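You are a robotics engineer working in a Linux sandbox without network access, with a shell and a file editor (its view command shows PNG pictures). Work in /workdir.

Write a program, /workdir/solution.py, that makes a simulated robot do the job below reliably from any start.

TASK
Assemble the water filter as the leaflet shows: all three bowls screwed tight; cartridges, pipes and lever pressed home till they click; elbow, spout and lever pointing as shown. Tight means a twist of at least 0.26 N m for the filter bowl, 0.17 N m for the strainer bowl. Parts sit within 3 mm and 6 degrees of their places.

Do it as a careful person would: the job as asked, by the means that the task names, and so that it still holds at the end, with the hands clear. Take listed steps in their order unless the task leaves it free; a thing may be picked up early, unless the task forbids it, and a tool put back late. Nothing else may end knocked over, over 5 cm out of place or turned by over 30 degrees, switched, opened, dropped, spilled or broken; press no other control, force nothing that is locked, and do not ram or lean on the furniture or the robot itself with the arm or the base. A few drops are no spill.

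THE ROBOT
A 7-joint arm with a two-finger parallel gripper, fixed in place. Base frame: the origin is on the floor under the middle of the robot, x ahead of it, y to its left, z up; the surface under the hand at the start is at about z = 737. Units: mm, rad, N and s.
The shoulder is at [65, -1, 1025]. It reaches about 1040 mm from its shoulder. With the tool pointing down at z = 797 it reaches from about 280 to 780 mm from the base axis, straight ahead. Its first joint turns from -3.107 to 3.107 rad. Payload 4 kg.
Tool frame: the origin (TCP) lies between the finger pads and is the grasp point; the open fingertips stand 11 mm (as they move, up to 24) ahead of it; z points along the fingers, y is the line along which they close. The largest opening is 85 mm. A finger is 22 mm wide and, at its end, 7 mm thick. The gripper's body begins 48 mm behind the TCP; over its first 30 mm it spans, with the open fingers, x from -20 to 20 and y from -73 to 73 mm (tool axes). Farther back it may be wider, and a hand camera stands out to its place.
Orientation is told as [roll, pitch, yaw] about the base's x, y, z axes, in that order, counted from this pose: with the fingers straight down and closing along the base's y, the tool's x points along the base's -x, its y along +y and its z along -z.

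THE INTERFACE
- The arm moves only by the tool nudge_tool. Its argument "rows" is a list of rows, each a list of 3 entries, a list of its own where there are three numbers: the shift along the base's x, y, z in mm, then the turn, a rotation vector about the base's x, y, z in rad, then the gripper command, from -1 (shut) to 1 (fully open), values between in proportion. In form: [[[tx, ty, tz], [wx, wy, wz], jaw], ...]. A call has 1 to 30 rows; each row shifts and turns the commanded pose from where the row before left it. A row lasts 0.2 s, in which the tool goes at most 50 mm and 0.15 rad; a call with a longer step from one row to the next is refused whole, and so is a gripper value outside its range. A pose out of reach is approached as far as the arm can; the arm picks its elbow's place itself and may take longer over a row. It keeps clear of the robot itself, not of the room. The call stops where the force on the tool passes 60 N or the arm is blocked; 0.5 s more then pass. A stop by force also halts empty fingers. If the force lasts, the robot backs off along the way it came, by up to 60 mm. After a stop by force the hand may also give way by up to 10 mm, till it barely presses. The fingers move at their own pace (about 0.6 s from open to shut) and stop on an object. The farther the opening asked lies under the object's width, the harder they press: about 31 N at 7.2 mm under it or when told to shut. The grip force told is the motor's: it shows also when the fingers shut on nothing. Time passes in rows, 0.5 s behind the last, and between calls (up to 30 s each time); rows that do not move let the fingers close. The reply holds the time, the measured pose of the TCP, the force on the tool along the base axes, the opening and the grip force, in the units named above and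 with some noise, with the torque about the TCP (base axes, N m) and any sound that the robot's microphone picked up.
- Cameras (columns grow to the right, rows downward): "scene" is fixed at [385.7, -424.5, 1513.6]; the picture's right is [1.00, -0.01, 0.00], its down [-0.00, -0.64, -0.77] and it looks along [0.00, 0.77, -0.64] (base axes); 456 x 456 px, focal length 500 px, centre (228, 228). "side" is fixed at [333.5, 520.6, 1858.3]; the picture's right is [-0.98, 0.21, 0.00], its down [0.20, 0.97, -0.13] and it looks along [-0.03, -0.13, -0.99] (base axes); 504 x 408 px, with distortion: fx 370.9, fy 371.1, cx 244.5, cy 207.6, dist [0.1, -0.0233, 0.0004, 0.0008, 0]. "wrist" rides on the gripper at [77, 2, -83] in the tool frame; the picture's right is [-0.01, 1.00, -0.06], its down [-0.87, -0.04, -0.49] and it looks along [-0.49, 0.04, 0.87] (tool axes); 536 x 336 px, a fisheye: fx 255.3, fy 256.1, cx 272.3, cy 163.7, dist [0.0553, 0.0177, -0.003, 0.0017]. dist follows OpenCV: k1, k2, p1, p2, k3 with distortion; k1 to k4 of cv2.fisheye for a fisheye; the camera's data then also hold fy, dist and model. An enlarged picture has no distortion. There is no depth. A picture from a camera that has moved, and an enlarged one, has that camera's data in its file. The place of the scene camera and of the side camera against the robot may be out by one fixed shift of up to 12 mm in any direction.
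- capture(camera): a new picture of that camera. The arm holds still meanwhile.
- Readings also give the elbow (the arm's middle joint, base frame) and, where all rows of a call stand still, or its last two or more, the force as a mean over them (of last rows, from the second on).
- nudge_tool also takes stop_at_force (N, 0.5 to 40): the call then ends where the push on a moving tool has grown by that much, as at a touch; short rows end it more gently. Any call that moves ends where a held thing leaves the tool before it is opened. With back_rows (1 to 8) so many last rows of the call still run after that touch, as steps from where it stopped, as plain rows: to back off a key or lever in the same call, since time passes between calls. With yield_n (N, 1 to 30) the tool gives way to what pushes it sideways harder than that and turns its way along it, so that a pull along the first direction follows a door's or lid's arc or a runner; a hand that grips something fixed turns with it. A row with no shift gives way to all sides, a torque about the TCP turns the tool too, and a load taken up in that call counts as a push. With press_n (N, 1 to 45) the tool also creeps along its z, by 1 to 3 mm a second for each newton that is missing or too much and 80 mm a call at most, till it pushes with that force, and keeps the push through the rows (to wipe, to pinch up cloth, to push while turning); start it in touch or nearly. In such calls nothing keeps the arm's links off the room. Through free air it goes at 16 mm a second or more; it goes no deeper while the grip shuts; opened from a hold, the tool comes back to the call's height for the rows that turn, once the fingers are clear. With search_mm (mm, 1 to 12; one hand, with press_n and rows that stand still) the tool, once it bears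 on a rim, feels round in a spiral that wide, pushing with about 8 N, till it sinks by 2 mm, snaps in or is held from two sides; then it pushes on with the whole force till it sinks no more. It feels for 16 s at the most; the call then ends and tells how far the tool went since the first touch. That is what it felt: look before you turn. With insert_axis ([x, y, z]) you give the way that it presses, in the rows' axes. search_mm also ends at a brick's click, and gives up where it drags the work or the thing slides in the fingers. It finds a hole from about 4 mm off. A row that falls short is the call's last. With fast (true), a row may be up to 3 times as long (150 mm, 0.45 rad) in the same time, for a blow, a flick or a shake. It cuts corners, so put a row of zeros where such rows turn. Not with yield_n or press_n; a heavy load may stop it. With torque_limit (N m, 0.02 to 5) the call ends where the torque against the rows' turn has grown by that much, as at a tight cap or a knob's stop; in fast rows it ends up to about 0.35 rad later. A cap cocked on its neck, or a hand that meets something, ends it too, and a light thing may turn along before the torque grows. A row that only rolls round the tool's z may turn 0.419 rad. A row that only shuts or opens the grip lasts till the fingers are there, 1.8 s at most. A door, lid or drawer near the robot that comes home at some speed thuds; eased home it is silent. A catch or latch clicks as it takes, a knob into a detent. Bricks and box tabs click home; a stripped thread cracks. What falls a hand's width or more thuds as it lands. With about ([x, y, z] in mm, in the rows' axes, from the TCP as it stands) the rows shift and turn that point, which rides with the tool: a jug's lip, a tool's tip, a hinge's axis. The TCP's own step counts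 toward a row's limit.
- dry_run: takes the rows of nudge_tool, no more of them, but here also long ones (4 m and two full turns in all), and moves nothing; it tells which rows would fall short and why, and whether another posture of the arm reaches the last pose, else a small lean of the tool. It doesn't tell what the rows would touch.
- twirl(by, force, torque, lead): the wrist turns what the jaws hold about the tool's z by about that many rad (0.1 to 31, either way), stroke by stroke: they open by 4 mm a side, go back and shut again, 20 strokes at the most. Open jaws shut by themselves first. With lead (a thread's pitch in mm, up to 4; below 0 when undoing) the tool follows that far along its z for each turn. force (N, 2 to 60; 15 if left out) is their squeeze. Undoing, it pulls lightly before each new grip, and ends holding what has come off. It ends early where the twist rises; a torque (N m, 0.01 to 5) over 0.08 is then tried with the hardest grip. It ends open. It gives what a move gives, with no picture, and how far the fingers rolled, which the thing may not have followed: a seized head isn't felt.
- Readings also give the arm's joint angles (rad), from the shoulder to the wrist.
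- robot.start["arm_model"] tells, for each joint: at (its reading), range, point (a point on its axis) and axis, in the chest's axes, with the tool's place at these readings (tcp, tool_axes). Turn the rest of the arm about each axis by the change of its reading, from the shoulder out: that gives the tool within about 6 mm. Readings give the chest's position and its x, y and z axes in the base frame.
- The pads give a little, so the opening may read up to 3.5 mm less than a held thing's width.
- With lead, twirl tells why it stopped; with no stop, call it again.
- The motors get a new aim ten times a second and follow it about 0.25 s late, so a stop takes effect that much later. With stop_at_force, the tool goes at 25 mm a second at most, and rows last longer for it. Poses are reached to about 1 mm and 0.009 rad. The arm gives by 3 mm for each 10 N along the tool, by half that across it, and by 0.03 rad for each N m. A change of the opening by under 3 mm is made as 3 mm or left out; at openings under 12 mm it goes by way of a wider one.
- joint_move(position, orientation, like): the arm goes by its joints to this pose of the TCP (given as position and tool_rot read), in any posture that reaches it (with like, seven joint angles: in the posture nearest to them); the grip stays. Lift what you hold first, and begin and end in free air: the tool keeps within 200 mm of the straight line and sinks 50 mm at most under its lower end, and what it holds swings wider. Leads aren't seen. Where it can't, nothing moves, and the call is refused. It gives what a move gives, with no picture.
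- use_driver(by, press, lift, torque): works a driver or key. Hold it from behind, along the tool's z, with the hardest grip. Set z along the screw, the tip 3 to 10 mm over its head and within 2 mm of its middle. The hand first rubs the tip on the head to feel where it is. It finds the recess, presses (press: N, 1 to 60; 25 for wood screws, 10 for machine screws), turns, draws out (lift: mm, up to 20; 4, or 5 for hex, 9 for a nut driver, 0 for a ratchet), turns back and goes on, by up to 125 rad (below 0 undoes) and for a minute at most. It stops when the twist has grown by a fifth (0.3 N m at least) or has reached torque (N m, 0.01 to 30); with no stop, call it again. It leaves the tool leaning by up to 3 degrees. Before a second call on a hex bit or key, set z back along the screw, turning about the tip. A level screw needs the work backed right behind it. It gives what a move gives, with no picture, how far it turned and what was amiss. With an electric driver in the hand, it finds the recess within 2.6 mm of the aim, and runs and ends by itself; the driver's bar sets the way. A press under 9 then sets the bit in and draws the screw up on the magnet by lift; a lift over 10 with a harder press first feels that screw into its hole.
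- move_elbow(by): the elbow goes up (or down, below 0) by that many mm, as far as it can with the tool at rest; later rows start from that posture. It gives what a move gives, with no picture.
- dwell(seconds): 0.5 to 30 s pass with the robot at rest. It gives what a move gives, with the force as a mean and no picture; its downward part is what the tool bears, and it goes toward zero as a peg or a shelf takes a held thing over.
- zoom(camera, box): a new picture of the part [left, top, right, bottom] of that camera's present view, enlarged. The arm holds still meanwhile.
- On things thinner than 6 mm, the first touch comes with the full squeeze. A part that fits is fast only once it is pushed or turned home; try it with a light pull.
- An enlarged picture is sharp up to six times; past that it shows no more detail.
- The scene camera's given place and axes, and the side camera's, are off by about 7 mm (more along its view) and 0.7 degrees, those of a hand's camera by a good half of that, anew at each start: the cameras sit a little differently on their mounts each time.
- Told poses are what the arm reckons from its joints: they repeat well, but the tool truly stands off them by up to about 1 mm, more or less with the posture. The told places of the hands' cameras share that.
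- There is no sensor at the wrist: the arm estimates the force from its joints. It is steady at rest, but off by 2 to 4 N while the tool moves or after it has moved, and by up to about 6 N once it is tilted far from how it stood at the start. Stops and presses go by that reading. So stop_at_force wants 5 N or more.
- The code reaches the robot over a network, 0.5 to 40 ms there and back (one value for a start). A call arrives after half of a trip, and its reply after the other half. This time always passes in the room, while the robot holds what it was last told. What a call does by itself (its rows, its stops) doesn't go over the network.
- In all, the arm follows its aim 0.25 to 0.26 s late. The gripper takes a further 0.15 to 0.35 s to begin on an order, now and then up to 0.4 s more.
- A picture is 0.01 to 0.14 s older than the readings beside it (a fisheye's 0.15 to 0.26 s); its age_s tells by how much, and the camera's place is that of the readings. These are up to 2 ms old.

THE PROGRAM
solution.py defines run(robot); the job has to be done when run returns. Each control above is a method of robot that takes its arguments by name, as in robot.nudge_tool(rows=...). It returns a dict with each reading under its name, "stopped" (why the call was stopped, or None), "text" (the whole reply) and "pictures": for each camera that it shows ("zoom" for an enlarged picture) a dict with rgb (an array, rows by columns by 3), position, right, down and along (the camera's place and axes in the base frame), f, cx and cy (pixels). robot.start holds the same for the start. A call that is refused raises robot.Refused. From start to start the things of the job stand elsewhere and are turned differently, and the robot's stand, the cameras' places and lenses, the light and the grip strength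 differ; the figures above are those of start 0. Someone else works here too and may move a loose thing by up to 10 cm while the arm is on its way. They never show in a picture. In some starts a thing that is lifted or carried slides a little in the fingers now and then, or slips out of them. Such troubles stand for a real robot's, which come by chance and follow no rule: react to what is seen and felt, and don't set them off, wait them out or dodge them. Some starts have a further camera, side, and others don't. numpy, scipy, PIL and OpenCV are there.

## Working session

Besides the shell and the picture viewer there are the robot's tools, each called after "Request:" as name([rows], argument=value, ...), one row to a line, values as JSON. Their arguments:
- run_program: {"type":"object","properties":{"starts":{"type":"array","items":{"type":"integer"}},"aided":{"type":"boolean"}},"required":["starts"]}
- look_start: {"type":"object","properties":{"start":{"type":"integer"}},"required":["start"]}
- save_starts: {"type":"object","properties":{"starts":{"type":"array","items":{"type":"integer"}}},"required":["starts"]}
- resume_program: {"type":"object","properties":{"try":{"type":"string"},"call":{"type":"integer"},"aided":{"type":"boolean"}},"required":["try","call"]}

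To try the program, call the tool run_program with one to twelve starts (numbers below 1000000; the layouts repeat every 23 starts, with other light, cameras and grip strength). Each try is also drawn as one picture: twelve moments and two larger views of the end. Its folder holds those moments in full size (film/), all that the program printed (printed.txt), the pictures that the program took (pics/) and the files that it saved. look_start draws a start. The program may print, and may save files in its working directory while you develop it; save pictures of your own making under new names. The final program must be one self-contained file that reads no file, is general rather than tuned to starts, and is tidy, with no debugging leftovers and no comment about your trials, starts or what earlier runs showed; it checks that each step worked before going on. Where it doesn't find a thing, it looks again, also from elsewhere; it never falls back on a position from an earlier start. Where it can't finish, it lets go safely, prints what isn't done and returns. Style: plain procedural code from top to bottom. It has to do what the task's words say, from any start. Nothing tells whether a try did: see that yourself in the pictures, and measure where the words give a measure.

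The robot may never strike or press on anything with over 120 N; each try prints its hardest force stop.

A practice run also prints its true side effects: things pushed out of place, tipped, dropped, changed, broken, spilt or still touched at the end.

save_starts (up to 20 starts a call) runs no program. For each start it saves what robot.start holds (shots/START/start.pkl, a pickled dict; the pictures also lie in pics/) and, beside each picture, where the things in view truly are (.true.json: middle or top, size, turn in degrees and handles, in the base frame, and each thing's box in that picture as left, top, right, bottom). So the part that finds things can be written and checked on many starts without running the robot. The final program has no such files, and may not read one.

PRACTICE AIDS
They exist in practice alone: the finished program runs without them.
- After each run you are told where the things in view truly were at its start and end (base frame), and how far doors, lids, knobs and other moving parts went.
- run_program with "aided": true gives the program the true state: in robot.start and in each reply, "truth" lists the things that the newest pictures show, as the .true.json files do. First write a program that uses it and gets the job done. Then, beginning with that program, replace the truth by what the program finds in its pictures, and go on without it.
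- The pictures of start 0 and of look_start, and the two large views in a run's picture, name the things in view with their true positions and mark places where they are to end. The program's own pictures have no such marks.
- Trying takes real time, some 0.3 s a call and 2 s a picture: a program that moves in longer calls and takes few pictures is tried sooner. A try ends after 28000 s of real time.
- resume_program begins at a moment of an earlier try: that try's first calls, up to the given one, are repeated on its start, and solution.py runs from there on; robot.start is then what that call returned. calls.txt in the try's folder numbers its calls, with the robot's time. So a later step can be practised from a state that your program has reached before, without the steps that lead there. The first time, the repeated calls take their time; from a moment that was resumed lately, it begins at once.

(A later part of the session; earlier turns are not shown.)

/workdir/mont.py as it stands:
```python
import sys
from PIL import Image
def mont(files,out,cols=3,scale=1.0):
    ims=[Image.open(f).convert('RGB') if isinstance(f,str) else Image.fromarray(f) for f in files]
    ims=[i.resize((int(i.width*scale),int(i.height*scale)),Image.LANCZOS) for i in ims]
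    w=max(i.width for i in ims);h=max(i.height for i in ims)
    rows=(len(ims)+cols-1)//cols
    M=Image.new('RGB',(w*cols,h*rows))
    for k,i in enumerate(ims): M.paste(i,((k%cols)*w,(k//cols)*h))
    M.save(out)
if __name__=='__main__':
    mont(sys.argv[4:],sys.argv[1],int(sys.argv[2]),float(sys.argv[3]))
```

```bash
cd /workdir && cat src/90_steps.py
```

```text
# ---------------------------------------------------------------- the leaflet's steps

def step(kind, place, how, mouth, rest_at, home=DECK, over=None, yaws=(), top=None, pitch=None, twist=None):
    """A part's seat. Its foot meets the seat at the height `mouth`, may be let go at `rest_at` and ends at `home`;
    before that it has to pass `over` what stands there. `top` is where the part may be pushed from above."""
    return Record(kind=kind, place=place[:2], how=how, mouth=mouth, rest_at=rest_at, home=home, over=over or mouth,
                  yaws=yaws, top=top, pitch=pitch, twist=twist)


STEPS = [
    step("seal ring", NECKS[0], "lay", 48.8, 39, top=(0, 0, 4)),
    step("seal ring", NECKS[1], "lay", 48.8, 39, top=(0, 0, 4)),
    step("white cartridge", NECKS[0], "click", 48.8, 44, top=(0, 0, 95)),
    step("black cartridge", NECKS[1], "click", 48.8, 44, top=(0, 0, 95)),
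    step("filter bowl", NECKS[0], "screw", 48.8, 43.5, 37.5, over=128, pitch=3.0, twist=0.26),
    step("filter bowl", NECKS[1], "screw", 48.8, 43.5, 37.5, over=128, pitch=3.0, twist=0.26),
    step("strainer gauze", STRAINER_NECK, "stand", 44.7, 33.5),
    step("strainer bowl", STRAINER_NECK, "screw", 44.7, 38.5, 33.5, over=77, pitch=2.5, twist=0.17),
    step("link pipe", COLLETS[1:3].mean(0), "click", 53, 37, yaws=(0, np.pi), top=(0, 0, 62)),
    step("inlet elbow", COLLETS[0], "click", 53, 37, yaws=(np.pi,), top=(0, 0, 56)),
    step("tap lever", VALVE, "click", 50.5, 43, 39, yaws=(-np.pi / 2,), top=(0, 0, 21)),
    step("curved spout", COLLETS[3], "click", 53, 37, yaws=(0,), top=(30, 0, 156)),
]
DOWN = [0, 0, -1]


def seat_pose(job, seat, height, yaw=0.0):
    return job.manifold @ pose(np.array([*seat.place, height]) * job.scale, turn(Z * yaw))


def bumps(job, part, poses):
    """For each pose of a part on the manifold: infinite where it would touch another part, else zero."""
    return np.where(gaps_of(job, part.kind.balls, np.array(poses), ("manifold", part.name)) < 2, np.inf, 0.0)


def seat_goals(job, part, seat):
    """The poses in which a part may be put on its seat, and what each costs: one that points can be turned later."""
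    if len(seat.yaws) != 1:
        return [seat_pose(job, seat, seat.rest_at, yaw) for yaw in seat.yaws or np.arange(24) * np.pi / 12], 0.0
    off = np.arange(-11, 13) * np.pi / 12
    goals = [seat_pose(job, seat, seat.rest_at, yaw) for yaw in seat.yaws[0] + off]
    return goals, np.where(off == 0, 0.0, 0.6 + 0.15 * np.abs(off) + bumps(job, part, goals))


def foot_height(job, where):
    return (where[2, 3] - job.level) / job.scale


def yaw_of(job, where):
    return bearing((inverse(job.manifold) @ where)[:3, 0])


def yaw_missing(job, seat, where):
    """The turn that would make a part point as the leaflet shows."""
    return min((wrap(yaw - yaw_of(job, where)) for yaw in seat.yaws), key=abs, default=0.0)


def press(job, depth):
    """Pushes firmly down on what should go that deep. True if it clicks.

    The arm gives upward and outward under the push, so its aim goes on well past the part's home and leans inward.
    """
    before, inward = job.clicks, -unit(job.tool[:3, 3] * [1, 1, 0])
    way = [shifted(job.aim, inward * 0.22 * max(far - depth + 2, 0) - Z * far) for far in np.linspace(0, depth + 29, 29)]
    if follow(job, way[1:], stop_at_force=40):
        job.aim = way[-1]
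    glide(job, shifted(job.tool, 0.5 * Z))
    return job.clicks > before


def line_up(job, seat):
    """Holds the part over its seat, with both freshly measured. Gives the yaw to lower it at, or None."""
    for attempt in range(2):
        goal = hover(job, *seat_goals(job, job.held, seat), (seat.over - seat.rest_at) * job.scale + 24)
        if goal is None:
            return None
        yaw, middle = yaw_of(job, goal), on_manifold(job, [seat.place[0] * 0.7, 0, 45])
        if track_manifold(job, [snap(job, goal[:3, 3], 120)] + second_view(job, middle, 130)):
            return yaw
        if attempt == 0 and not refind_manifold(job):
            return None
    return yaw


def put_on_seat(job, seat):
    """Sets the held part on its seat, feeling for the way in where it bears on the rim. False if it won't go."""
    within = seat.mouth - 0.4 * (seat.mouth - seat.rest_at)
    for attempt in range(4):
        yaw = line_up(job, seat)
        if yaw is None:
            return False
        goal = seat_pose(job, seat, seat.rest_at, yaw)
        free = lead_to(job, seat_pose(job, seat, seat.over + 8, yaw), stop_at_force=9)
        if free and seat.over > seat.mouth:
            free = lead_to(job, seat_pose(job, seat, seat.mouth + 10, yaw), stop_at_force=9) and see_in_hand(job)
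        if free and lead_to(job, seat_pose(job, seat, seat.mouth + 3, yaw), stop_at_force=9):
            smooth = lead_to(job, goal, 1.0, stop_at_force=7)
            if foot_height(job, held_pose(job)) > within and seat.how != "lay" and (attempt or seat.how == "screw"):
                stand_still(job, 2, press_n=8, insert_axis=DOWN, search_mm=3)
            if foot_height(job, held_pose(job)) < within and seat.yaws and not smooth:
                glide(job, shifted(job.tool, Z * min(goal[2, 3] - held_pose(job)[2, 3], 0)), 1.0, stop_at_force=14)
                see_in_hand(job)
            if foot_height(job, held_pose(job)) < within and np.linalg.norm((held_pose(job) - goal)[:2, 3]) < 6:
                return True
        glide(job, shifted(job.tool, Z * (seat.over + 15 - foot_height(job, held_pose(job))) * job.scale), 10)
    return False


def pick_up(job, part, goals, extra):
    """Finds a loose part and lifts it, in a grip that suits one of some poses. Gives the move begun, or None."""
    if not locate(job, part):
        part.tries += 1
        return None
    moves = plan_moves(job, part, goals, extra)
    if not moves and goals and part.tries:
        make_room(job, part)
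    moves = [move for move in moves[:8] if move.cost < moves[0].cost + 2]
    move = moves[2 * part.tries % len(moves)] if moves else None
    if move is None or not grasp(job, part, move.start, move.grip):
        part.tries += 1
        return None
    part.tries = 0
    glide(job, shifted(job.aim, way_out(job.tool) * 60), 10)
    return move


def make_room(job, part):
    """Lays aside the loose part that is nearest to one that can't be gripped."""
    others = [other for other in job.parts.values() if other.pose is not None and other is not part
              and not (other.seated or other.racked or other.name == "pipe rack")]
    for other in sorted(others, key=lambda other: np.linalg.norm(other.last - part.last)):
        move = np.linalg.norm(other.last - part.last) < 170 and pick_up(job, other, [], 0.0)
        if move:
            lay_down(job, [move.goal])
            return


def bring(job, part, seat):
    """Takes a loose part to its seat, or a stage nearer to it. A push fit that is held true is pressed home at once."""
    move = pick_up(job, part, *seat_goals(job, part, seat))
    clicks = job.clicks
    if move and move.final and put_on_seat(job, seat):
        where = held_pose(job)
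        if seat.how == "click" and held_true(move.grip) and abs(yaw_missing(job, seat, where)) < 0.04:
            press(job, (foot_height(job, where) - seat.home) * job.scale)
        let_go(job)
        part.seated, part.fast = True, seat.how == "click" and job.clicks > clicks
    elif job.held:
        lay_down(job, [] if move.final else [move.goal])


def held_true(grip):
    """Whether a grip takes a part by its flanks, over its foot, so that it neither swivels nor tips under a push."""
    return abs(grip.hold[1, 1]) > 0.8 and abs(grip.point[0]) < 12


def examine(job, part, seat):
    """Measures how a part sits on its seat. False if it isn't seen there."""
    for _ in range(2):
        views = close_views(job, part) + second_view(job, part.last, part.kind.size + 40)
        if track_manifold(job, [snap(job, part.pose[:3, 3], 150)]) or not refind_manifold(job):
            break
    height = np.clip(foot_height(job, part.pose), seat.home, seat.mouth)
    where = seat_pose(job, seat, height, yaw_of(job, part.pose))
    poses = [where @ pose(axes=turn(Z * 0.08 * k)) for k in sorted(range(-5, 6), key=abs)] if seat.yaws else [where]
    if seat.how in ("lay", "stand"):
        poses += [spun @ pose(axes=turn(Y * lean)) for spun in spins(where, 16) for lean in (0.17, 0.34)]
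    shifts = (lattice((0, 1), (0, 1), (seat.home, seat.mouth + 3, 1.5)) - Z * height) * job.scale
    where, share = fit_among(views, part.kind, poses, shifts, (1, 1, 3, 0.03, 0.03, 0.1), screens_for(job, part.name),
                             pose(where[:3, 3]))
    if share > SEEN:
        set_pose(job, part, where)
    return share > SEEN


def sits_right(job, part, seat):
    off = np.linalg.norm(part.pose[:3, 3] - seat_pose(job, seat, seat.home)[:3, 3])
    return off < 2.6 and angle_between(part.pose[:3, 2], Z) < 0.08 and abs(yaw_missing(job, seat, part.pose)) < 0.1


def point_and_press(job, part, seat):
    """Grips a part that stands loose on its seat, turns it to point as it should and presses it home."""
    grips = [grip for grip in grips_of(job, part) if held_true(grip)]
    start, missing = yaw_of(job, part.pose), yaw_missing(job, seat, part.pose)
    ways = [[seat_pose(job, seat, seat.rest_at, start + yaw) for yaw in np.linspace(0, angle, int(abs(angle) / 0.12) + 2)]
            for angle in (missing, missing - np.sign(missing) * 2 * np.pi)]
    costs = np.array([grip_costs(job, part, grips, [part.pose] + way).max(0) + (0.02 + bumps(job, part, way)).sum()
                      for way in ways])
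    way, grip = np.unravel_index(costs.argmin(), costs.shape)
    if np.isinf(costs.min()) or not grasp(job, part, part.pose, grips[grip]):
        return False
    clicked, goal = False, ways[way][-1]
    follow(job, np.array(ways[way]) @ inverse(job.within), torque_limit=0.6)
    for _ in range(3):
        if job.reply["stopped"] or not see_in_hand(job):
            break
        if abs(yaw_missing(job, seat, held_pose(job))) < 0.03:
            clicked = press(job, (foot_height(job, held_pose(job)) - seat.home) * job.scale)
            break
        glide(job, turned_about(job.aim, goal[:3, 3], Z * yaw_missing(job, seat, held_pose(job))), torque_limit=0.6)
    let_go(job)
    part.seated = True
    return clicked


def push_from_above(job, part, seat):
    """Pushes a part home with the fingertips: shut for a push fit, astride the neck for a ring. True if it clicks."""
    top, opening = carry(part.pose, np.multiply(seat.top, job.scale)), 0.0
    if seat.how == "lay":
        top, opening = seat_pose(job, seat, seat.mouth + 8)[:3, 3], 44.4 * job.scale + 3
    tools = np.array(spins(pose(top + Z * (fingertip(opening) + 3), FINGERS_DOWN), 24))
    costs = pose_costs(job, part, tools, opening) + 20 * np.abs(tools[:, :3, 0] @ part.pose[:3, 2])
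    tool, clicked = tools[costs.argmin()], False
    set_jaws(job, opening)
    if np.isinf(costs.min()) or not travel(job, shifted(tool, 30 * Z)):
        return False
    if glide(job, tool, 10, stop_at_force=9):
        if seat.how == "lay":
            glide(job, shifted(tool, Z * ((seat.home - seat.mouth - 3) * job.scale - 3)), 1.0, stop_at_force=14)
        else:
            clicked = press(job, (foot_height(job, part.pose) - seat.home) * job.scale + 3)
    rise(job)
    return clicked


def clear_sweep(job, part, place, width):
    """With the fingers down round a part: the pose where the longest clear roll begins, and how long that is."""
    tools = np.array(spins(pose(place, FINGERS_DOWN), 120))
    clear = np.isfinite(pose_costs(job, part, tools, width, -3.5)) & (np.abs(joints_for(job.arm, tools)[0][:, 6]) < 2.7)
    runs = [np.argmin(np.roll(clear, -k)) for k in range(len(tools))]
    return tools[np.argmax(runs)], (max(runs) - 1) * 2 * np.pi / len(tools)


def screw_tight(job, part, seat):
    """Screws a bowl down stroke by stroke: briskly while it runs free, then slowly till it resists.

    As the reading wavers, it has to stand well over the twist asked twice in a row; or, where the pads slip at less,
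    to balk at the very start of three strokes running.
    """
    width, lead = 2 * part.kind.radius - 1, seat.pitch / (2 * np.pi)
    top = seat_pose(job, seat, foot_height(job, part.pose))[:3, 3] + Z * part.kind.height
    start, sweep = clear_sweep(job, part, top + Z * (fingertip(width) - 20), width)
    free = (foot_height(job, part.pose) - seat.home - 1.5) * job.scale / lead
    set_jaws(job, width + 10)
    if sweep < 0.5 or not travel(job, shifted(start, 45 * Z)):
        return False

    def roll(first, last, pace, **options):
        """Rolls down the thread or back; gives how far into the stroke the hand then is."""
        angles = np.linspace(first, last, int(abs(last - first) / pace) + 2)[1:]
        for some in np.array_split(angles, len(angles) // 28 + 1):
            if not follow(job, [start @ pose(Z * max(a, first) * lead, turn(Z * a)) for a in some], **options):
                break
        return some.mean() + wrap(bearing((inverse(start) @ job.tool)[:3, 0]) - some.mean())

    tight, balks, ready = False, 0, glide(job, start, 12, stop_at_force=9)
    while ready and not tight:
        set_jaws(job, width - 3)
        angle, stops = roll(0.0, min(free, sweep), 0.145, torque_limit=seat.twist + 0.3) if free > 0.1 else 0.0, []
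        if angle < sweep - 0.1:
            set_jaws(job, 0.0)
        while angle < sweep - 0.1 and not tight and len(stops) < 5:
            angle = roll(angle, sweep - 0.05, 0.04, torque_limit=seat.twist + 0.1)
            stops.append(angle)
            for _ in range(2):
                if job.reply["stopped"]:
                    angle = roll(angle, min(angle + 0.2, sweep + 0.03), 0.008, torque_limit=seat.twist + 0.25)
                    tight = "torque" in str(job.reply["stopped"])
        balks = balks + 1 if stops and stops[0] < 0.25 else 0
        tight = tight or balks == 3
        set_jaws(job, width + 10)
        free -= max(angle, 0.5)
        if not tight:
            ready = free > -20 and roll(angle, 0.0, 0.145, torque_limit=1.0) < 0.1
            start = start @ pose(Z * angle * lead)
    rise(job)
    return tight


def fasten(job, part, seat):
    """Does what a part that is on its seat still needs. True if it clicked or came tight."""
    if seat.how == "screw":
        return screw_tight(job, part, seat)
    part.tries += 1
    if seat.yaws and (part.tries % 2 or abs(yaw_missing(job, seat, part.pose)) > 0.06):
        return point_and_press(job, part, seat)
    if seat.how == "click" or seat.how == "lay" and part.tries < 3:
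        return push_from_above(job, part, seat)
    part.seated, part.tries = False, 0
    return False


def do_step(job, seat):
    """Carries out one step of the leaflet, with fresh tries till it is seen to have worked. False if it never is."""
    parts = [part for part in job.parts.values() if seat.kind in part.name and not part.seated]
    for _ in range(10):
        part = min(parts, key=lambda part: (not part.seated, part.tries, not part.strayed))
        if part.pose is None and part.tries > 1:
            break
        if part.seated:
            part.fast = fasten(job, part, seat) or part.fast
        else:
            bring(job, part, seat)
        if part.seated and not (examine(job, part, seat) or examine(job, part, seat)):
            part.seated, part.strayed = False, True
        if part.seated and sits_right(job, part, seat) and (part.fast or seat.how in ("lay", "stand")):
            return True
    return False


def stand_clear(job):
    """Puts down what is held and takes the open hand up and away from the work."""
    if job.held:
        lay_down(job)
    glide(job, shifted(job.aim, Z * max(job.level + 260 - job.tool[2, 3], 1)), stop_at_force=12)
    set_jaws(job, FULL_OPENING)


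def run(robot):
    left = list(STEPS)
    try:
        for _ in range(2):
            job = begin(robot)
            views = learn_room(job)
            if views:
                take_stock(job, views)
                while left and do_step(job, left[0]):
                    left.pop(0)
                break
    except robot.Refused as refusal:
        print("The robot refused a call:", refusal)
    stand_clear(job)
    print("Not done: " + ", ".join(seat.kind for seat in left) if left else "The water filter is assembled.")
```

```bash
cd /workdir && cat src/70_find.py src/75_stock.py
```

```text
# ---------------------------------------------------------------- finding parts

COLOURS = ("red", "blue", "wood", "dark", "pale", "grey")
WAYS = 8  # edges are sorted into so many directions
ON_TABLE = (10, 10, 0.6, 0.008, 0.008, 0.3)  # how freely a part at rest may shift and turn in a fit


def outline(kind, where, eye):
    """The points of a part's edges that are seen from the eye, and their tangents, in the part's frame."""
    eye = carry(inverse(where), eye)
    middle, axis, radius = kind.flanks[:, :3], kind.flanks[:, 3:6], kind.flanks[:, 6:]
    aside = np.cross(axis, eye - middle)
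    sine = np.minimum(radius / (np.linalg.norm(aside, axis=1, keepdims=True) + 1e-6), 1)
    near, aside = np.cross(unit(aside), axis) * sine, unit(aside) * np.sqrt(1 - sine ** 2)
    broadside = np.linalg.norm(np.cross(axis, unit(eye - middle)), axis=1) * np.sqrt(1 - sine[:, 0] ** 2)
    kept = np.arange(len(middle)) * 0.618 % 1 < 1.3 * broadside - 0.1
    edges = np.vstack([kind.edges] + [np.hstack([middle + radius * (near + side * aside), axis])[kept] for side in (-1, 1)])
    edges = edges[~blocked(kind.solids, eye, edges[:, :3], -0.45)]
    return edges[:, :3], edges[:, 3:]


def drawn(view, where, points, tangents):
    """The pixels of edge points, and the edges' normals in the picture."""
    pixels = project(view, carry(where, points))
    return pixels, unit((project(view, carry(where, points + tangents)) - pixels)[:, ::-1] * [1, -1])


def seen_edges(view, kind, where, reach, others):
    """Points of a part's outline, where they are seen, the normals in mm a pixel, and how clear the edges are."""
    points, tangents = outline(kind, where, view.pose[:3, 3])
    world = carry(where, points)
    pixels, normals = drawn(view, where, points, tangents)
    size = pixel_size(view, world)
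    offset, strength = nearest_edges(view, pixels, normals, np.clip(reach / size.mean(), 1.5, 40))
    shown = in_picture(view, pixels, 6) & ~hidden_by_hand(view, world) & ~blocked(others, view.pose[:3, 3], world, -1.0)
    found = points, pixels + normals * offset[:, None], normals * size[:, None], strength ** 2 / (strength ** 2 + 0.018 ** 2)
    return [column[shown] for column in found]


def fit_pose(views, kind, guess, freedom, others=(), about=None, reaches=(3.0, 2.0, 1.2, 0.8)):
    """Fits a part's outline to the views. Gives its pose and the share of the outline that is seen there.

    `freedom` tells how far the part may well be shifted along and turned about the axes of the frame `about`.
    Each view may also be off a little as a whole, by its `play`.
    """
    about = pose(carry(guess, kind.middle)) if about is None else about
    within = inverse(about) @ guess

    def placed(x):
        return about @ pose(x[:3] * freedom[:3], turn(x[3:6] * freedom[3:])) @ within

    def as_seen(x):
        where = placed(x)
        return [(view, shifted(where, view.pose[:3, :2] @ off * view.play)) for view, off in zip(views, x[6:].reshape(-1, 2))]

    def misses(x):
        return np.concatenate([((project(view, carry(where, points)) - pixels) * normals).sum(1)
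                               for (view, where), (points, pixels, normals, _) in zip(as_seen(x), seen)])

    x = np.zeros(6 + 2 * len(views))
    for reach in reaches:
        seen = [seen_edges(view, kind, where, reach, others) for view, where in as_seen(x)]
        clear = np.concatenate([edges[3] for edges in seen])
        if len(clear) < 12:
            return guess, 0.0
        grain = np.concatenate([np.linalg.norm(edges[2], axis=1) for edges in seen]) + 0.3
        slopes = (np.array([misses(x + step) for step in np.eye(len(x)) * 1e-3]) - misses(x)).T * 1e3
        for _ in range(3):
            left = misses(x)
            weight = clear * (0.6 / grain / (1 + (left / (0.4 * reach)) ** 2)) ** 2
            x = x - np.linalg.solve(slopes.T * weight @ slopes + np.eye(len(x)), slopes.T @ (weight * left) + x)
    return placed(x), float((clear * np.exp(-0.5 * (misses(x) / grain) ** 2)).sum() / (len(clear) + 5))


def coarse_pixels(view, cell):
    return np.stack(np.meshgrid(np.arange(0, view.rgb.shape[1], cell), np.arange(0, view.rgb.shape[0], cell)), -1)


def edge_maps(view, cell):
    """Coarse maps of the picture's edges, one for each of the WAYS, with `cell` pixels to a cell."""
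    image = tints(view)
    down, right = (slope / (image[..., :1] + 25) for slope in np.gradient(image, axis=(0, 1)))
    rises = [np.linalg.norm(right * np.cos(a) + down * np.sin(a), axis=2) for a in np.arange(WAYS) * np.pi / WAYS]
    rises = np.maximum(np.array(rises) - 1.5 * np.roll(rises, WAYS // 2, 0), 0) ** 2
    spread = np.ones((int(cell) * 2 + 1,) * 2)
    edges = [cv2.dilate((rise / (rise + 0.016 ** 2)).astype(np.float32), spread) for rise in rises]
    return np.array([sample(cv2.blur(edge - 0.5 * across, spread.shape), coarse_pixels(view, cell))
                     for edge, across in zip(edges, np.roll(edges, WAYS // 2, 0))])


def ways_of(normals):
    return np.round(np.arctan2(normals[:, 1], normals[:, 0]) * WAYS / np.pi).astype(int) % WAYS


def fit_among(views, kind, poses, shifts, freedom, others=(), about=None):
    """As fit_pose, but starting from the first pose and from the likeliest of all the poses at all the shifts."""
    merit, count = np.zeros((len(poses), len(shifts))), np.full((len(poses), 1), 10)
    for view in views:
        cell = max(1.3 / pixel_size(view, carry(poses[0], kind.middle)), 1.0)
        maps = np.pad(edge_maps(view, cell), ((0, 0), (1, 1), (1, 1)), constant_values=0.15)
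        for k, where in enumerate(poses):
            points, tangents = (column[::2] for column in outline(kind, where, view.pose[:3, 3]))
            world, (pixels, normals) = carry(where, points), drawn(view, where, points, tangents)
            shown = in_picture(view, pixels) & ~hidden_by_hand(view, world) & ~blocked(others, view.pose[:3, 3], world, -1.0)
            cells = np.round(project(view, world[shown] + shifts[:, None]) / cell) + 1
            cells = np.clip(cells, 0, np.array(maps.shape[:0:-1]) - 1).astype(int)
            merit[k] += maps[ways_of(normals[shown]), cells[..., 1], cells[..., 0]].sum(1)
            count[k] += shown.sum()
    guesses = [poses[0]]
    for k in np.argsort(-(merit / count).ravel())[:40]:
        guess = shifted(poses[k // len(shifts)], shifts[k % len(shifts)])
        if len(guesses) < 7 and min(apart(kind, guess, other) for other in guesses) > 2.8:
            guesses.append(guess)
    fits = [fit_pose(views, kind, guess, freedom, others, about) for guess in guesses]
    return fits[int(np.argmax([share + 0.015 * (k == 0) for k, (_, share) in enumerate(fits)]))]


def apart(kind, one, other):
    """How far a part moves, at the most, from one pose to another."""
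    points = np.array([kind.middle + Z * kind.size, kind.middle - Z * kind.size]) if kind.round else kind.balls[:, :3]
    return np.linalg.norm(carry(one, points) - carry(other, points), axis=1).max()


def cue_maps(job, view, others, cell):
    """The edge maps, and then maps of how well the picture shows each of the COLOURS."""
    image, grid = tints(view), coarse_pixels(view, cell)
    ground, coarse = on_level(view, grid, job.level + 5), sample(image, grid)
    hidden = hidden_by_hand(view, ground) | blocked(others, view.pose[:3, 3], ground, 2.0)
    hues = coarse[..., 1:] / (coarse[..., :1] + 12)
    bare = ~hidden & over_worktop(job, ground, 0)
    bare = bare if bare.sum() > 100 else np.ones_like(bare)
    bare &= coarse[..., 0] >= np.median(coarse[bare, 0])
    light = coarse[..., 0] / np.median(coarse[bare, 0])
    red, yellow = np.moveaxis(hues - np.median(hues[bare], 0), -1, 0)
    plain = np.minimum(3 - np.abs(red) / 0.1, 4 - np.abs(yellow + 0.08) / 0.1)
    colours = np.clip([red / 0.2 - 1, -yellow / 0.25 - 1, np.minimum(light / 0.15 - 1.5, 1 + (red + yellow) / 0.2),
                       np.minimum(2.5 - light / 0.25, plain + 1), np.minimum(light / 0.15 - 1.8, plain), plain], 0, 1)
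    maps = np.vstack([edge_maps(view, cell), colours]).astype(np.float32)
    maps[:, hidden] = 0.15
    return maps


def over_worktop(job, points, margin):
    flat = carry(inverse(job.worktop), points)[..., :2]
    return ((flat > job.extent[0] - margin) & (flat < job.extent[1] + margin)).all(-1)


def match_near(view, maps, cell, kind, where, reach):
    """Slides a part's outline over the maps, by up to `reach` cells. Gives the best merit and the pose there."""
    pixels, normals = drawn(view, where, *outline(kind, where, view.pose[:3, 3]))
    windows = np.lib.stride_tricks.sliding_window_view(maps, (2 * reach + 1,) * 2, (1, 2))

    def mean_at(layers, pixels):
        cells = np.clip(np.round(pixels / cell).astype(int) + reach + 1, 0, np.array(windows.shape[2:0:-1]) - 1)
        return windows[layers, cells[:, 1], cells[:, 0]].mean(0)

    every = len(pixels) // 70 + 1
    merit = mean_at(ways_of(normals[::every]), pixels[::every])
    merit *= 0.15 + 0.85 * mean_at(WAYS + COLOURS.index(kind.colour), project(view, carry(where, kind.spots)))
    best = np.array(np.unravel_index(merit.argmax(), merit.shape))[::-1] - reach
    middle = carry(where, kind.middle)
    return merit.max(), shifted(where, on_level(view, project(view, middle) + best * cell, middle[2]) - middle)


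def search(job, view, kind, rests, others):
    """The poses at which a part of this kind may be in the view, each with its merit, the best first."""
    middle = on_level(view, np.array(view.rgb.shape[1::-1]) / 2, job.level)
    grain = max(kind.size / 30, 1.5)
    cell, reach = grain / pixel_size(view, middle), int(42 / grain)
    maps = cue_maps(job, view, others, cell)
    promise = maps[:WAYS].max(0) * ndimage.maximum_filter(maps[WAYS + COLOURS.index(kind.colour)], 5) > 0.4
    padded = np.pad(maps, ((0, 0),) + ((2 * reach + 1,) * 2,) * 2, constant_values=0.15)
    matches = []
    for row, column in lattice((reach, maps.shape[1], 2 * reach), (reach, maps.shape[2], 2 * reach)).astype(int):
        if promise[row - reach:row + reach, column - reach:column + reach].sum() < 8:
            continue
        for lie in rests:
            place = on_level(view, np.array([column, row]) * cell, job.level + carry(lie, kind.middle)[2])
            if over_worktop(job, place, [170, 60]):
                count = 1 if kind.round and abs(lie[2, 2]) > 0.9 else int(2 * kind.size / grain)
                for yaw in np.arange(count) * 2 * np.pi / count:
                    where = pose([*place[:2], job.level], turn(Z * yaw)) @ lie
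                    matches.append(match_near(view, padded, cell, kind, where, reach))
    matches = [match for match in matches if over_worktop(job, carry(match[1], kind.middle), [120, 8])]
    found = []
    for merit, where in sorted(matches, key=lambda match: -match[0])[:60]:
        if len(found) < 6 and merit > 0.2 and all(apart(kind, where, other) > 14 for _, _, other in found):
            fitted, share = fit_pose([view], kind, where, ON_TABLE, others, reaches=(1.5 * grain, grain, 1.0))
            found.append((np.sqrt(merit * share), fitted, where))
    return [entry[:2] for entry in sorted(found, key=lambda entry: -entry[0])]


# ---------------------------------------------------------------- keeping track of the parts

PIPES = {"link pipe": pose((-50, -30, 4)), "curved spout": pose((-40.5, 35, 4), turn(Y * 0.025))}  # in the rack
FLAT = (3, 3, 0.05, 0.001, 0.001, 0.05)  # the freedom of a thing that only slides on the table
SEEN = 0.45  # the least share of its outline by which a thing counts as seen


def solids_at(kind, where):
    return [Record(round=solid.round, half=solid.half, into=solid.into @ inverse(where)) for solid in kind.solids]


def set_pose(job, part, where):
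    """Notes where a part is; None while it is held or lost."""
    part.pose = where
    job.solids[part.name] = [] if where is None else solids_at(part.kind, where)
    if where is not None:
        part.last = carry(where, part.kind.middle)


def screens_for(job, name):
    """All that may hide the thing of this name."""
    return job.screens + [solid for other in ("manifold", *job.parts) if other != name for solid in job.solids.get(other, [])]


def swivelled(kind, where, angles):
    return [turned_about(where, carry(where, kind.middle), Z * angle) for angle in angles]


def set_manifold(job, where):
    """Notes where the manifold is, and with it the parts that sit on it."""
    for part in job.parts.values():
        if part.seated:
            set_pose(job, part, where @ inverse(job.manifold) @ part.pose)
    job.manifold = where
    job.solids["manifold"] = solids_at(job.kinds["manifold"], where)


def track_manifold(job, views):
    """Follows a small shift of the manifold. False if the views don't show it."""
    kind = job.kinds["manifold"]
    where, share = fit_among(views, kind, swivelled(kind, job.manifold, (0, -0.03, 0.03, -0.06, 0.06)),
                             lattice((-9, 10, 3), (-9, 10, 3), (0, 1)), FLAT, screens_for(job, "manifold"))
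    if share > SEEN:
        set_manifold(job, pose([*where[:2, 3], job.level], frame(Z, where[:3, 0])))
    return share > SEEN


def refind_manifold(job):
    """Looks for the manifold from above, within a hand's width of where it was."""
    kind = job.kinds["manifold"]
    for lean in (0.35, 0.0):
        toward = Z - lean * job.worktop[:3, 1]
        view = look_at(job, on_manifold(job, 45 * Z), 260, 400, toward)
        if view and not track_manifold(job, [view]):
            where, share = fit_among([view], kind, swivelled(kind, job.manifold, np.arange(-0.8, 0.8, 0.03)),
                                     lattice((-105, 106, 3), (-105, 106, 3), (0, 1)), FLAT, job.screens)
            if share > 0.35:
                set_manifold(job, where)
        view = look_at(job, on_manifold(job, 45 * Z), 160, 250, toward)
        if view and track_manifold(job, [view]):
            return True
    return False


def align_scene_camera(job):
    """Corrects the scene camera's pose, by the manifold as the hand's camera has measured it."""
    kind, told = job.kinds["manifold"], camera_pose(job.lenses["scene"])
    for places, radius, reach in (([0], 220, 45), ([-80, 80], 100, 3)):
        views = [snap_from_afar(job, on_manifold(job, (x, 0, 45)), radius) for x in places]
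        shifts = lattice((-reach, reach + 1, 1.5), (-reach, reach + 1, 1.5), (0, 1)) @ told[:3, :3].T
        where, share = fit_among(views, kind, [job.manifold], shifts, (3, 3, 6, 0.006, 0.006, 0.006),
                                 screens_for(job, "manifold"), told)
        job.corrections["scene"] = inverse(told) @ job.manifold @ inverse(where) @ views[0].pose
    job.scene_aligned = share > SEEN


def leads_in(job, part, views):
    """The poses at which a part may be in some views, the likeliest first."""
    kind = part.kind
    rests = kind.rests if part.strayed else [kind.rests[k] for k in kind.usual]
    others = job.screens + job.solids["manifold"] if part.name == "pipe rack" else screens_for(job, part.name)
    found = [lead for view in views for lead in search(job, view, kind, rests, others)]
    leads = []
    for merit, where in sorted(found, key=lambda lead: -lead[0]):
        if merit > 0.36 and all(np.linalg.norm(carry(where, kind.middle) - carry(lead, kind.middle)) > 20 for lead in leads):
            leads.append(where)
    return leads


def note_lead(job, part, where):
    """Notes where a loose part is; the rack takes its pipes along."""
    set_pose(job, part, where)
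    if part.name == "pipe rack" and where is not None:
        for name, place in PIPES.items():
            if job.parts[name].racked:
                set_pose(job, job.parts[name], where @ pose(place[:3, 3] * job.scale, place[:3, :3]))


def take_stock(job, views):
    """Finds all the parts roughly, the plainest to see first."""
    job.kinds = kit_shapes(job.scale)
    for name in ("pipe rack", *PIPES, "seal ring 1", "seal ring 2", "filter bowl 1", "filter bowl 2", "black cartridge",
                 "inlet elbow", "tap lever", "white cartridge", "strainer gauze", "strainer bowl"):
        job.parts[name] = Record(name=name, kind=job.kinds[name.rstrip(" 12")], pose=None, last=None,
                                 racked=name in PIPES, strayed=False, seated=False, fast=False, tries=0)
    set_manifold(job, job.manifold)
    for part in job.parts.values():
        if not part.racked:
            note_lead(job, part, next(iter(leads_in(job, part, views)), None))
    align_scene_camera(job)
    locate(job, job.parts["pipe rack"])
    del job.solids["unseen"]


def note_rail(job, part, view):
    """Notes the piece of rail on which a ring rests, by the run of the edges that show through the ring."""
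    flat, _ = top_view(view, pose(part.pose[:3, 3]), (-20, -20), (20, 20), 0.5)
    back, right = np.gradient(flat, axis=(0, 1))
    inside = np.hypot(*np.mgrid[-20:20:0.5, -20:20:0.5]) < 19 * job.scale
    across = np.angle(((right + 1j * back) ** 2)[inside].sum()) / 2
    rail = pose(part.pose[:3, 3], turn(Z * across))
    job.solids["rail of " + part.name] = [box(rail, (-10, -48, -20), (10, 48, 0)), box(rail, (-22, -48, -20), (22, 48, -8))]


def close_views(job, part):
    """Two views of a part from near by."""
    middle, inward = part.last, -unit(part.last * [1, 1, 0])
    if part.name in PIPES and part.pose[2, 2] > 0.7:
        front = part.pose[:3, 1] * np.sign(part.pose[:3, 1] @ inward)
        middle, sides = middle - 20 * Z, [Z + 0.9 * front + side * part.pose[:3, 0] for side in (-0.6, 0.6)]
    else:
        sides = [Z + 0.6 * inward, Z]
    size = min(part.kind.size, 60 if part.name in PIPES else 120)
    views = [look_at(job, middle, size + 25, max(210, 2.6 * size), side, screens=screens_for(job, part.name)) for side in sides]
    return [view for view in views if view]


def inspect(job, part):
    """Measures a loose part's pose from near by. False if it isn't there."""
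    kind, views = part.kind, close_views(job, part)
    if not views:
        return False
    others, fits = screens_for(job, part.name), []
    for flip in (0, np.pi) if part.name == "pipe rack" or kind.round and abs(part.pose[2, 2]) < 0.5 else (0,):
        fits.append(fit_among(views, kind, swivelled(kind, part.pose, flip + np.array([0, -0.1, 0.1, -0.2, 0.2])),
                              lattice((-9, 10, 3), (-9, 10, 3), (0, 1)), (10, 10, 1, 0.03, 0.03, 0.3), others))
    where, share = max(fits, key=lambda fit: fit[1])
    if share > SEEN:
        note_lead(job, part, where)
        if "ring" in part.name and 7 < where[2, 3] - job.level < 20:
            note_rail(job, part, views[-1])
    return share > SEEN


def recheck(job, view):
    """Finds anew those loose parts that a view no longer shows where they were."""
    missing = []
    for part in job.parts.values():
        if part.pose is not None and not part.seated and not part.racked:
            others, points = screens_for(job, part.name), carry(part.pose, part.kind.spots)
            shown = in_picture(view, project(view, points), 15) & ~hidden_by_hand(view, points)
            if (shown & ~blocked(others, view.pose[:3, 3], points)).mean() > 0.7:
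                if fit_pose([view], part.kind, part.pose, ON_TABLE, others)[1] < 0.38:
                    missing.append((part, part.pose))
    for part, _ in missing:
        set_pose(job, part, None)
    for part, before in missing:
        leads = [lead for lead in leads_in(job, part, [view]) if np.linalg.norm(carry(lead, part.kind.middle) - part.last) < 130]
        note_lead(job, part, next(iter(leads), before))


def locate(job, part):
    """Measures where a loose part is now, and looks farther and farther round if it isn't where it was."""
    view = None if part.last is None else look_at(job, part.last, 215, 380, screens=job.screens)
    if view:
        recheck(job, view)
    if part.pose is not None and inspect(job, part):
        return True
    if part.racked and locate(job, job.parts["pipe rack"]) and inspect(job, part):
        return True
    last, part.racked = part.last, False
    for lean in (None, 0.0, 0.45):
        if lean is None:
            views = [] if last is None else [look_at(job, last, 215, 380, screens=job.screens)]
        else:
            views, part.strayed = overview(job, lean), True
        for where in leads_in(job, part, [view for view in views if view])[:2 if lean is None else 4]:
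            note_lead(job, part, where)
            if inspect(job, part):
                return True
    set_pose(job, part, None)
    return False
```

```bash
cd /workdir && cat dev/harness.py dev/full.py dev/lib.py lg.sh
```

```text
# ---- development harness
import pickle, time
np.set_printoptions(precision=2, suppress=True, linewidth=170)
_LOG = open('log.txt', 'w')
_N = [0, 0]; _FITS = open('fits.pkl', 'wb')
TRUTH = {}
def log(*a):
    print(*a, file=_LOG, flush=True)
_enlarge = enlarge
def enlarge(job, camera, middle, half):
    v = _enlarge(job, camera, middle, half)
    v.n = _N[0]
    d = dict(vars(v)); d['rgb'] = cv2.imencode('.png', v.rgb)[1]; d['camera'] = camera; d['truth'] = TRUTH.get('last')
    d['tag'] = '/'.join(f.name for f in traceback.extract_stack()[-5:-2])
    pickle.dump(d, open('v%04d.pkl' % _N[0], 'wb'))
    return v
class Spy:
    def __init__(s, robot):
        s.r = robot; s.start = robot.start; s.Refused = robot.Refused
    def __getattr__(s, name):
        def call(**kw):
            t = time.time()
            try:
                r = getattr(s.r, name)(**kw)
            except s.Refused as e:
                log('   REFUSED', name, e); raise
            _N[0] += 1
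            TRUTH['last'] = r.get('truth')
            o = {k: v for k, v in kw.items() if k not in ('rows', 'camera', 'box')}
            if name == 'joint_move': o = 'dq=%.2f dp=%s' % (np.abs(np.array(kw['like']) - r['joint angles']).max(), (np.array(r['position']) - kw['position']).round(1))
            if 'position' in r:
                known = ('clock', 'position', 'tool_rot', 'wrist_force', 'moment', 'width', 'gripper_force', 'joint angles', 'elbow', 'chest', 'joints allow', 'mean force')
                extra = [l for l in r['text'].split('\n') if not l.startswith(known)]
                log('   #%d %s n=%d %s t=%.0f p=%s F=%s M=%s w=%s g=%s q3=%.2f q7=%.2f %s (%.1fs)' % (_N[0], name[:5], len(kw.get('rows', [])), o or '', r['clock'], r['position'], r.get('mean force', r['wrist_force']), r['moment'], r['width'], r['gripper_force'], r['joint angles'][2], r['joint angles'][6], extra or '', time.time() - t))
            else:
                log('   #%d %s %s' % (_N[0], name, r['text'] if name != 'zoom' else ''))
            return r
        return call
import sys, base64, zlib, traceback
def _fitter(fn):
    def fit(views, kind, guess, *a, **k):
        w, q = fn(views, kind, guess, *a, **k)
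        f = sys._getframe(1); who = f.f_code.co_name
        g = guess if isinstance(guess, np.ndarray) else guess[0]
        if who not in ('search', 'fit_among') and not (who == 'recheck' and q > 0.5):
            log('  fit %s%s v%s q=%.2f d=%s rot=%s' % (who, ' ' + f.f_locals['part'].name if who == 'recheck' else '', [v.n for v in views], q, (carry(w, kind.middle) - carry(g, kind.middle)).round(1), difference(g, w)[1].round(2).tolist()))
            pickle.dump((who, [v.n for v in views], guess if isinstance(guess, np.ndarray) else guess[0], w, q), _FITS); _FITS.flush()
            for v in views:
                if q < getattr(v, 'best', 0): continue
                v.best = q; im = v.rgb[..., ::-1].copy()
                for p in project(v, carry(w, outline(kind, w, v.pose[:3, 3])[0])): cv2.circle(im, tuple(int(c) for c in np.clip(p * 8, -9e4, 9e4)), 8, (0, 255, 0), -1, cv2.LINE_AA, 3)
                cv2.imwrite('f%04d.jpg' % v.n, im)
        return w, q
    return fit
fit_pose, fit_among = _fitter(fit_pose), _fitter(fit_among)
def _traced(fn):
    def call(job, *a, **k):
        r = fn(job, *a, **k); n = fn.__name__; part = a[0] if a and hasattr(a[0], 'name') else None
        s = r if isinstance(r, (bool, np.bool_, type(None), str, float)) else 'ok'
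        if n == 'plan_moves': s = [(round(float(m.cost), 1), 'tilt %.0f w %.0f' % (np.degrees(angle_between(m.grip.hold[:3, 2], -Z)), m.grip.width), m.final) for m in r[:1]]
        if n == 'examine' and part.pose is not None:
            w = inverse(job.manifold) @ part.pose; s = '%s off %s foot %.1f tilt %.1f yaw %.1f' % (r, (w[:2, 3] / job.scale - a[1].place).round(1), w[2, 3] / job.scale, np.degrees(angle_between(w[:3, 2], Z)), np.degrees(bearing(w[:3, 0])))
        if n == 'clear_sweep': s = '%.2f' % r[1]
        if n == 'put_on_seat' and job.held: s = '%s foot %s' % (r, ((inverse(job.manifold) @ held_pose(job))[:3, 3] / job.scale - [*a[0].place, 0]).round(1))
        if not (n in _QUIET and s is not None and s): log('>', n, part.name if part else '', s, '@%d' % _N[0])
        return r
    return call
_QUIET = ('travel', 'look_at', 'hover', 'inspect', 'reach_for', 'locate', 'grasp', 'see_in_hand', 'track_manifold', 'find_manifold', 'measure_manifold')
for _n in _QUIET + ('plan_moves', 'examine', 'put_on_seat', 'lay_down', 'refind_manifold', 'give_up_for_lost', 'screw_tight', 'point_and_press', 'push_from_above', 'make_room', 'press', 'clear_sweep'):
    if _n in globals(): globals()[_n] = _traced(globals()[_n])
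def checkpoint(job, name):
    d = {k: v for k, v in vars(job).items() if k not in ('robot', 'reply')}
    d['lenses'] = {k: dict(c, rgb=np.zeros(c['rgb'].shape, 'u1')) for k, c in d['lenses'].items()}
    open('c_%s.pkl' % name, 'wb').write(pickle.dumps((_N[0], d))); log('== checkpoint', name, _N[0], 'real %.0f' % (time.time() - _T0))
_T0 = time.time()
def resumed(robot):
    n, d = pickle.loads(zlib.decompress(base64.b64decode(STATE)))
    job = Record(**d); job.robot = Spy(robot); _N[0] = n
    job.kinds = kit_shapes(job.scale)
    for p in job.parts.values(): p.kind = job.kinds[p.name.rstrip(' 12')]
    rest(job)
    return job
def peek(job, name, near=None):
    if TRUTH.get('last') is None: return
    job.robot.capture(camera='scene')
    for t in TRUTH['last'] or []:
        if t['name'] in name and (near is None or np.linalg.norm(near - t['centre']) < 50): log('  TRUE', t['name'], (carry(inverse(job.manifold), t['centre']) / job.scale).round(1), 'foot %.1f' % ((t['foot_top_z'][0] - job.level) / job.scale), 'tilt', t['tilt'], 'yaw %.0f' % (t['yaw'] - np.degrees(bearing(job.manifold[:3, 0]))))
_begin, _do_step, _run = begin, do_step, run
def begin(robot): return _begin(Spy(robot))
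def do_step(job, seat):
    k = [s is seat for s in STEPS].index(True); checkpoint(job, str(k)); m = job.manifold
    ok = _do_step(job, seat)
    d = difference(m, job.manifold)
    log('STEP', k, seat.kind, ok, 'manifold moved %.1f mm %.1f deg' % (np.linalg.norm(d[0]), np.degrees(d[1][2])))
    for p in job.parts.values():
        if p.seated and seat.kind in p.name and np.linalg.norm(p.pose[:2, 3] - seat_pose(job, seat, 0)[:2, 3]) < 40: peek(job, p.name, p.last)
    return ok
if 'STATE' in globals():
    def run(robot):
        job = resumed(robot); k = sum(p.seated for p in job.parts.values())
        for seat in STEPS[k:k + COUNT]:
            if not do_step(job, seat): break
        stand_clear(job)
import glob,os,pickle,sys,time,json
exec(''.join(open(f).read() for f in sorted(glob.glob('/workdir/src/*.py'))))
from PIL import Image
sys.path.insert(0,'/workdir')
from mont import mont
np.set_printoptions(precision=2,suppress=True,linewidth=170)
def loadv(f):
    d=pickle.load(open(f,'rb')); d['rgb']=cv2.imdecode(d['rgb'],1); d['file']=f; d.setdefault('arm',[]); d['play']=1.2 if d.get('camera')=='scene' else .25; return Record(**d)
def V(run,*ns): return [loadv(f'/workdir/runs/{run}/v{n:04d}.pkl') for n in ns]
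def J(run,name):
    job=Record(**pickle.load(open(f'/workdir/runs/{run}/c_{name}.pkl','rb'))[1]); job.kinds=kit_shapes(job.scale)
    for p in job.parts.values(): p.kind=job.kinds[p.name.rstrip(' 12')]; set_pose(job,p,p.pose)
    return job
def views(run,tag=None):
    vs=[loadv(f) for f in sorted(glob.glob(f'/workdir/runs/{run}/v*.pkl'))]
    return [v for v in vs if tag is None or v.tag==tag or (isinstance(tag,tuple) and v.tag in tag)]
def label(im,t):
    im=im.copy(); cv2.putText(im,str(t),(4,16),0,.55,(255,255,0),1); return im
def cached(run):
    job=pickle.load(open('/workdir/tmp/cache.pkl','rb'))[run]; vs=views(run)
    for v in vs: v.pose=v.told@job.correction
    return job,vs
RUNS=sorted((os.path.basename(d) for d in glob.glob('/workdir/runs/008*')),key=lambda s:int(s.split('start')[1])%23)
def ortho(v,P,lo,hi,res,step,gamma=.7):
    g=np.stack(np.meshgrid(np.arange(lo[0],hi[0],res),np.arange(hi[1],lo[1],-res),[0.]),-1)[:,:,0]
    im=sample(v.rgb,project(v,carry(P,g))); im=((im/255.)**gamma*255).astype('u1')
    for x in np.arange(np.ceil(lo[0]/step)*step,hi[0],step):
        for y in np.arange(np.ceil(lo[1]/step)*step,hi[1],step): cv2.circle(im,(int(round((x-lo[0])/res)),int(round((hi[1]-y)/res))),1,(255,255,0),-1)
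        cv2.putText(im,'%d'%x,(int((x-lo[0])/res)-8,10),0,.33,(255,255,255))
    for y in np.arange(np.ceil(lo[1]/step)*step,hi[1],step): cv2.putText(im,'%d'%y,(0,int((hi[1]-y)/res)+3),0,.33,(255,255,255))
    return im
def room_others(job):
    L,w=job.leaflet; s=job.scale
    foot=pose(L[:3,3],frame(Z,L[:3,0]))
    return [box(L,[-.505*w,0,-3],[.505*w,.73*w,0]),box(foot,[-.505*w,0,0],[.505*w,.459*w,8]),box(job.manifold,np.array([-160,-66,0])*s,np.array([160,66,33])*s)]
def draw(v,kind,where,im=None,col=(0,255,0)):
    im=v.rgb.copy() if im is None else im
    for p in project(v,carry(where,outline(kind,where,v.pose[:3,3])[0])): cv2.circle(im,(int(p[0]*8),int(p[1]*8)),6,col,-1,cv2.LINE_AA,3)
    return im
def crop(v,im,point,half,size=300):
    c=project(v,point); h=half/pixel_size(v,point); k=size/2/h
    return cv2.warpAffine(im,np.array([[k,0,size/2-k*c[0]],[0,k,size/2-k*c[1]]]),(size,size))
#!/usr/bin/env python3
# usage: lg.sh run [from-pattern [to-pattern]] : compact log
import sys,re,os
t=open(f'/workdir/runs/{sys.argv[1]}/log.txt').read()
if len(sys.argv)>2: t=t[re.search(sys.argv[2],t).start():]
if len(sys.argv)>3 and re.search(sys.argv[3],t): t=t[:re.search(sys.argv[3],t).end()]
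for l in t.split('\n'):
    if re.search(r'#\d+ (zoom|dwell|joint)',l) and not re.search(r"\[['\"]",l) or 'REFUSED' in l and 'joint_move' in l: continue
    if not os.environ.get('ALL') and re.search(r'nudge n=\d+  t=',l) and not re.search(r"\[['\"]",l) and not re.search(r'n=3 .* g=([1-9])',l): continue
    l=re.sub(r" q[37]=[-0-9.]+| t=\d+| \([0-9.]+s\)|nudge |'",'',l.strip()).replace(', ',',').replace('stop_at_force','saf')
    print(re.sub(' +',' ',l)[:int(os.environ.get('W',260))])
```

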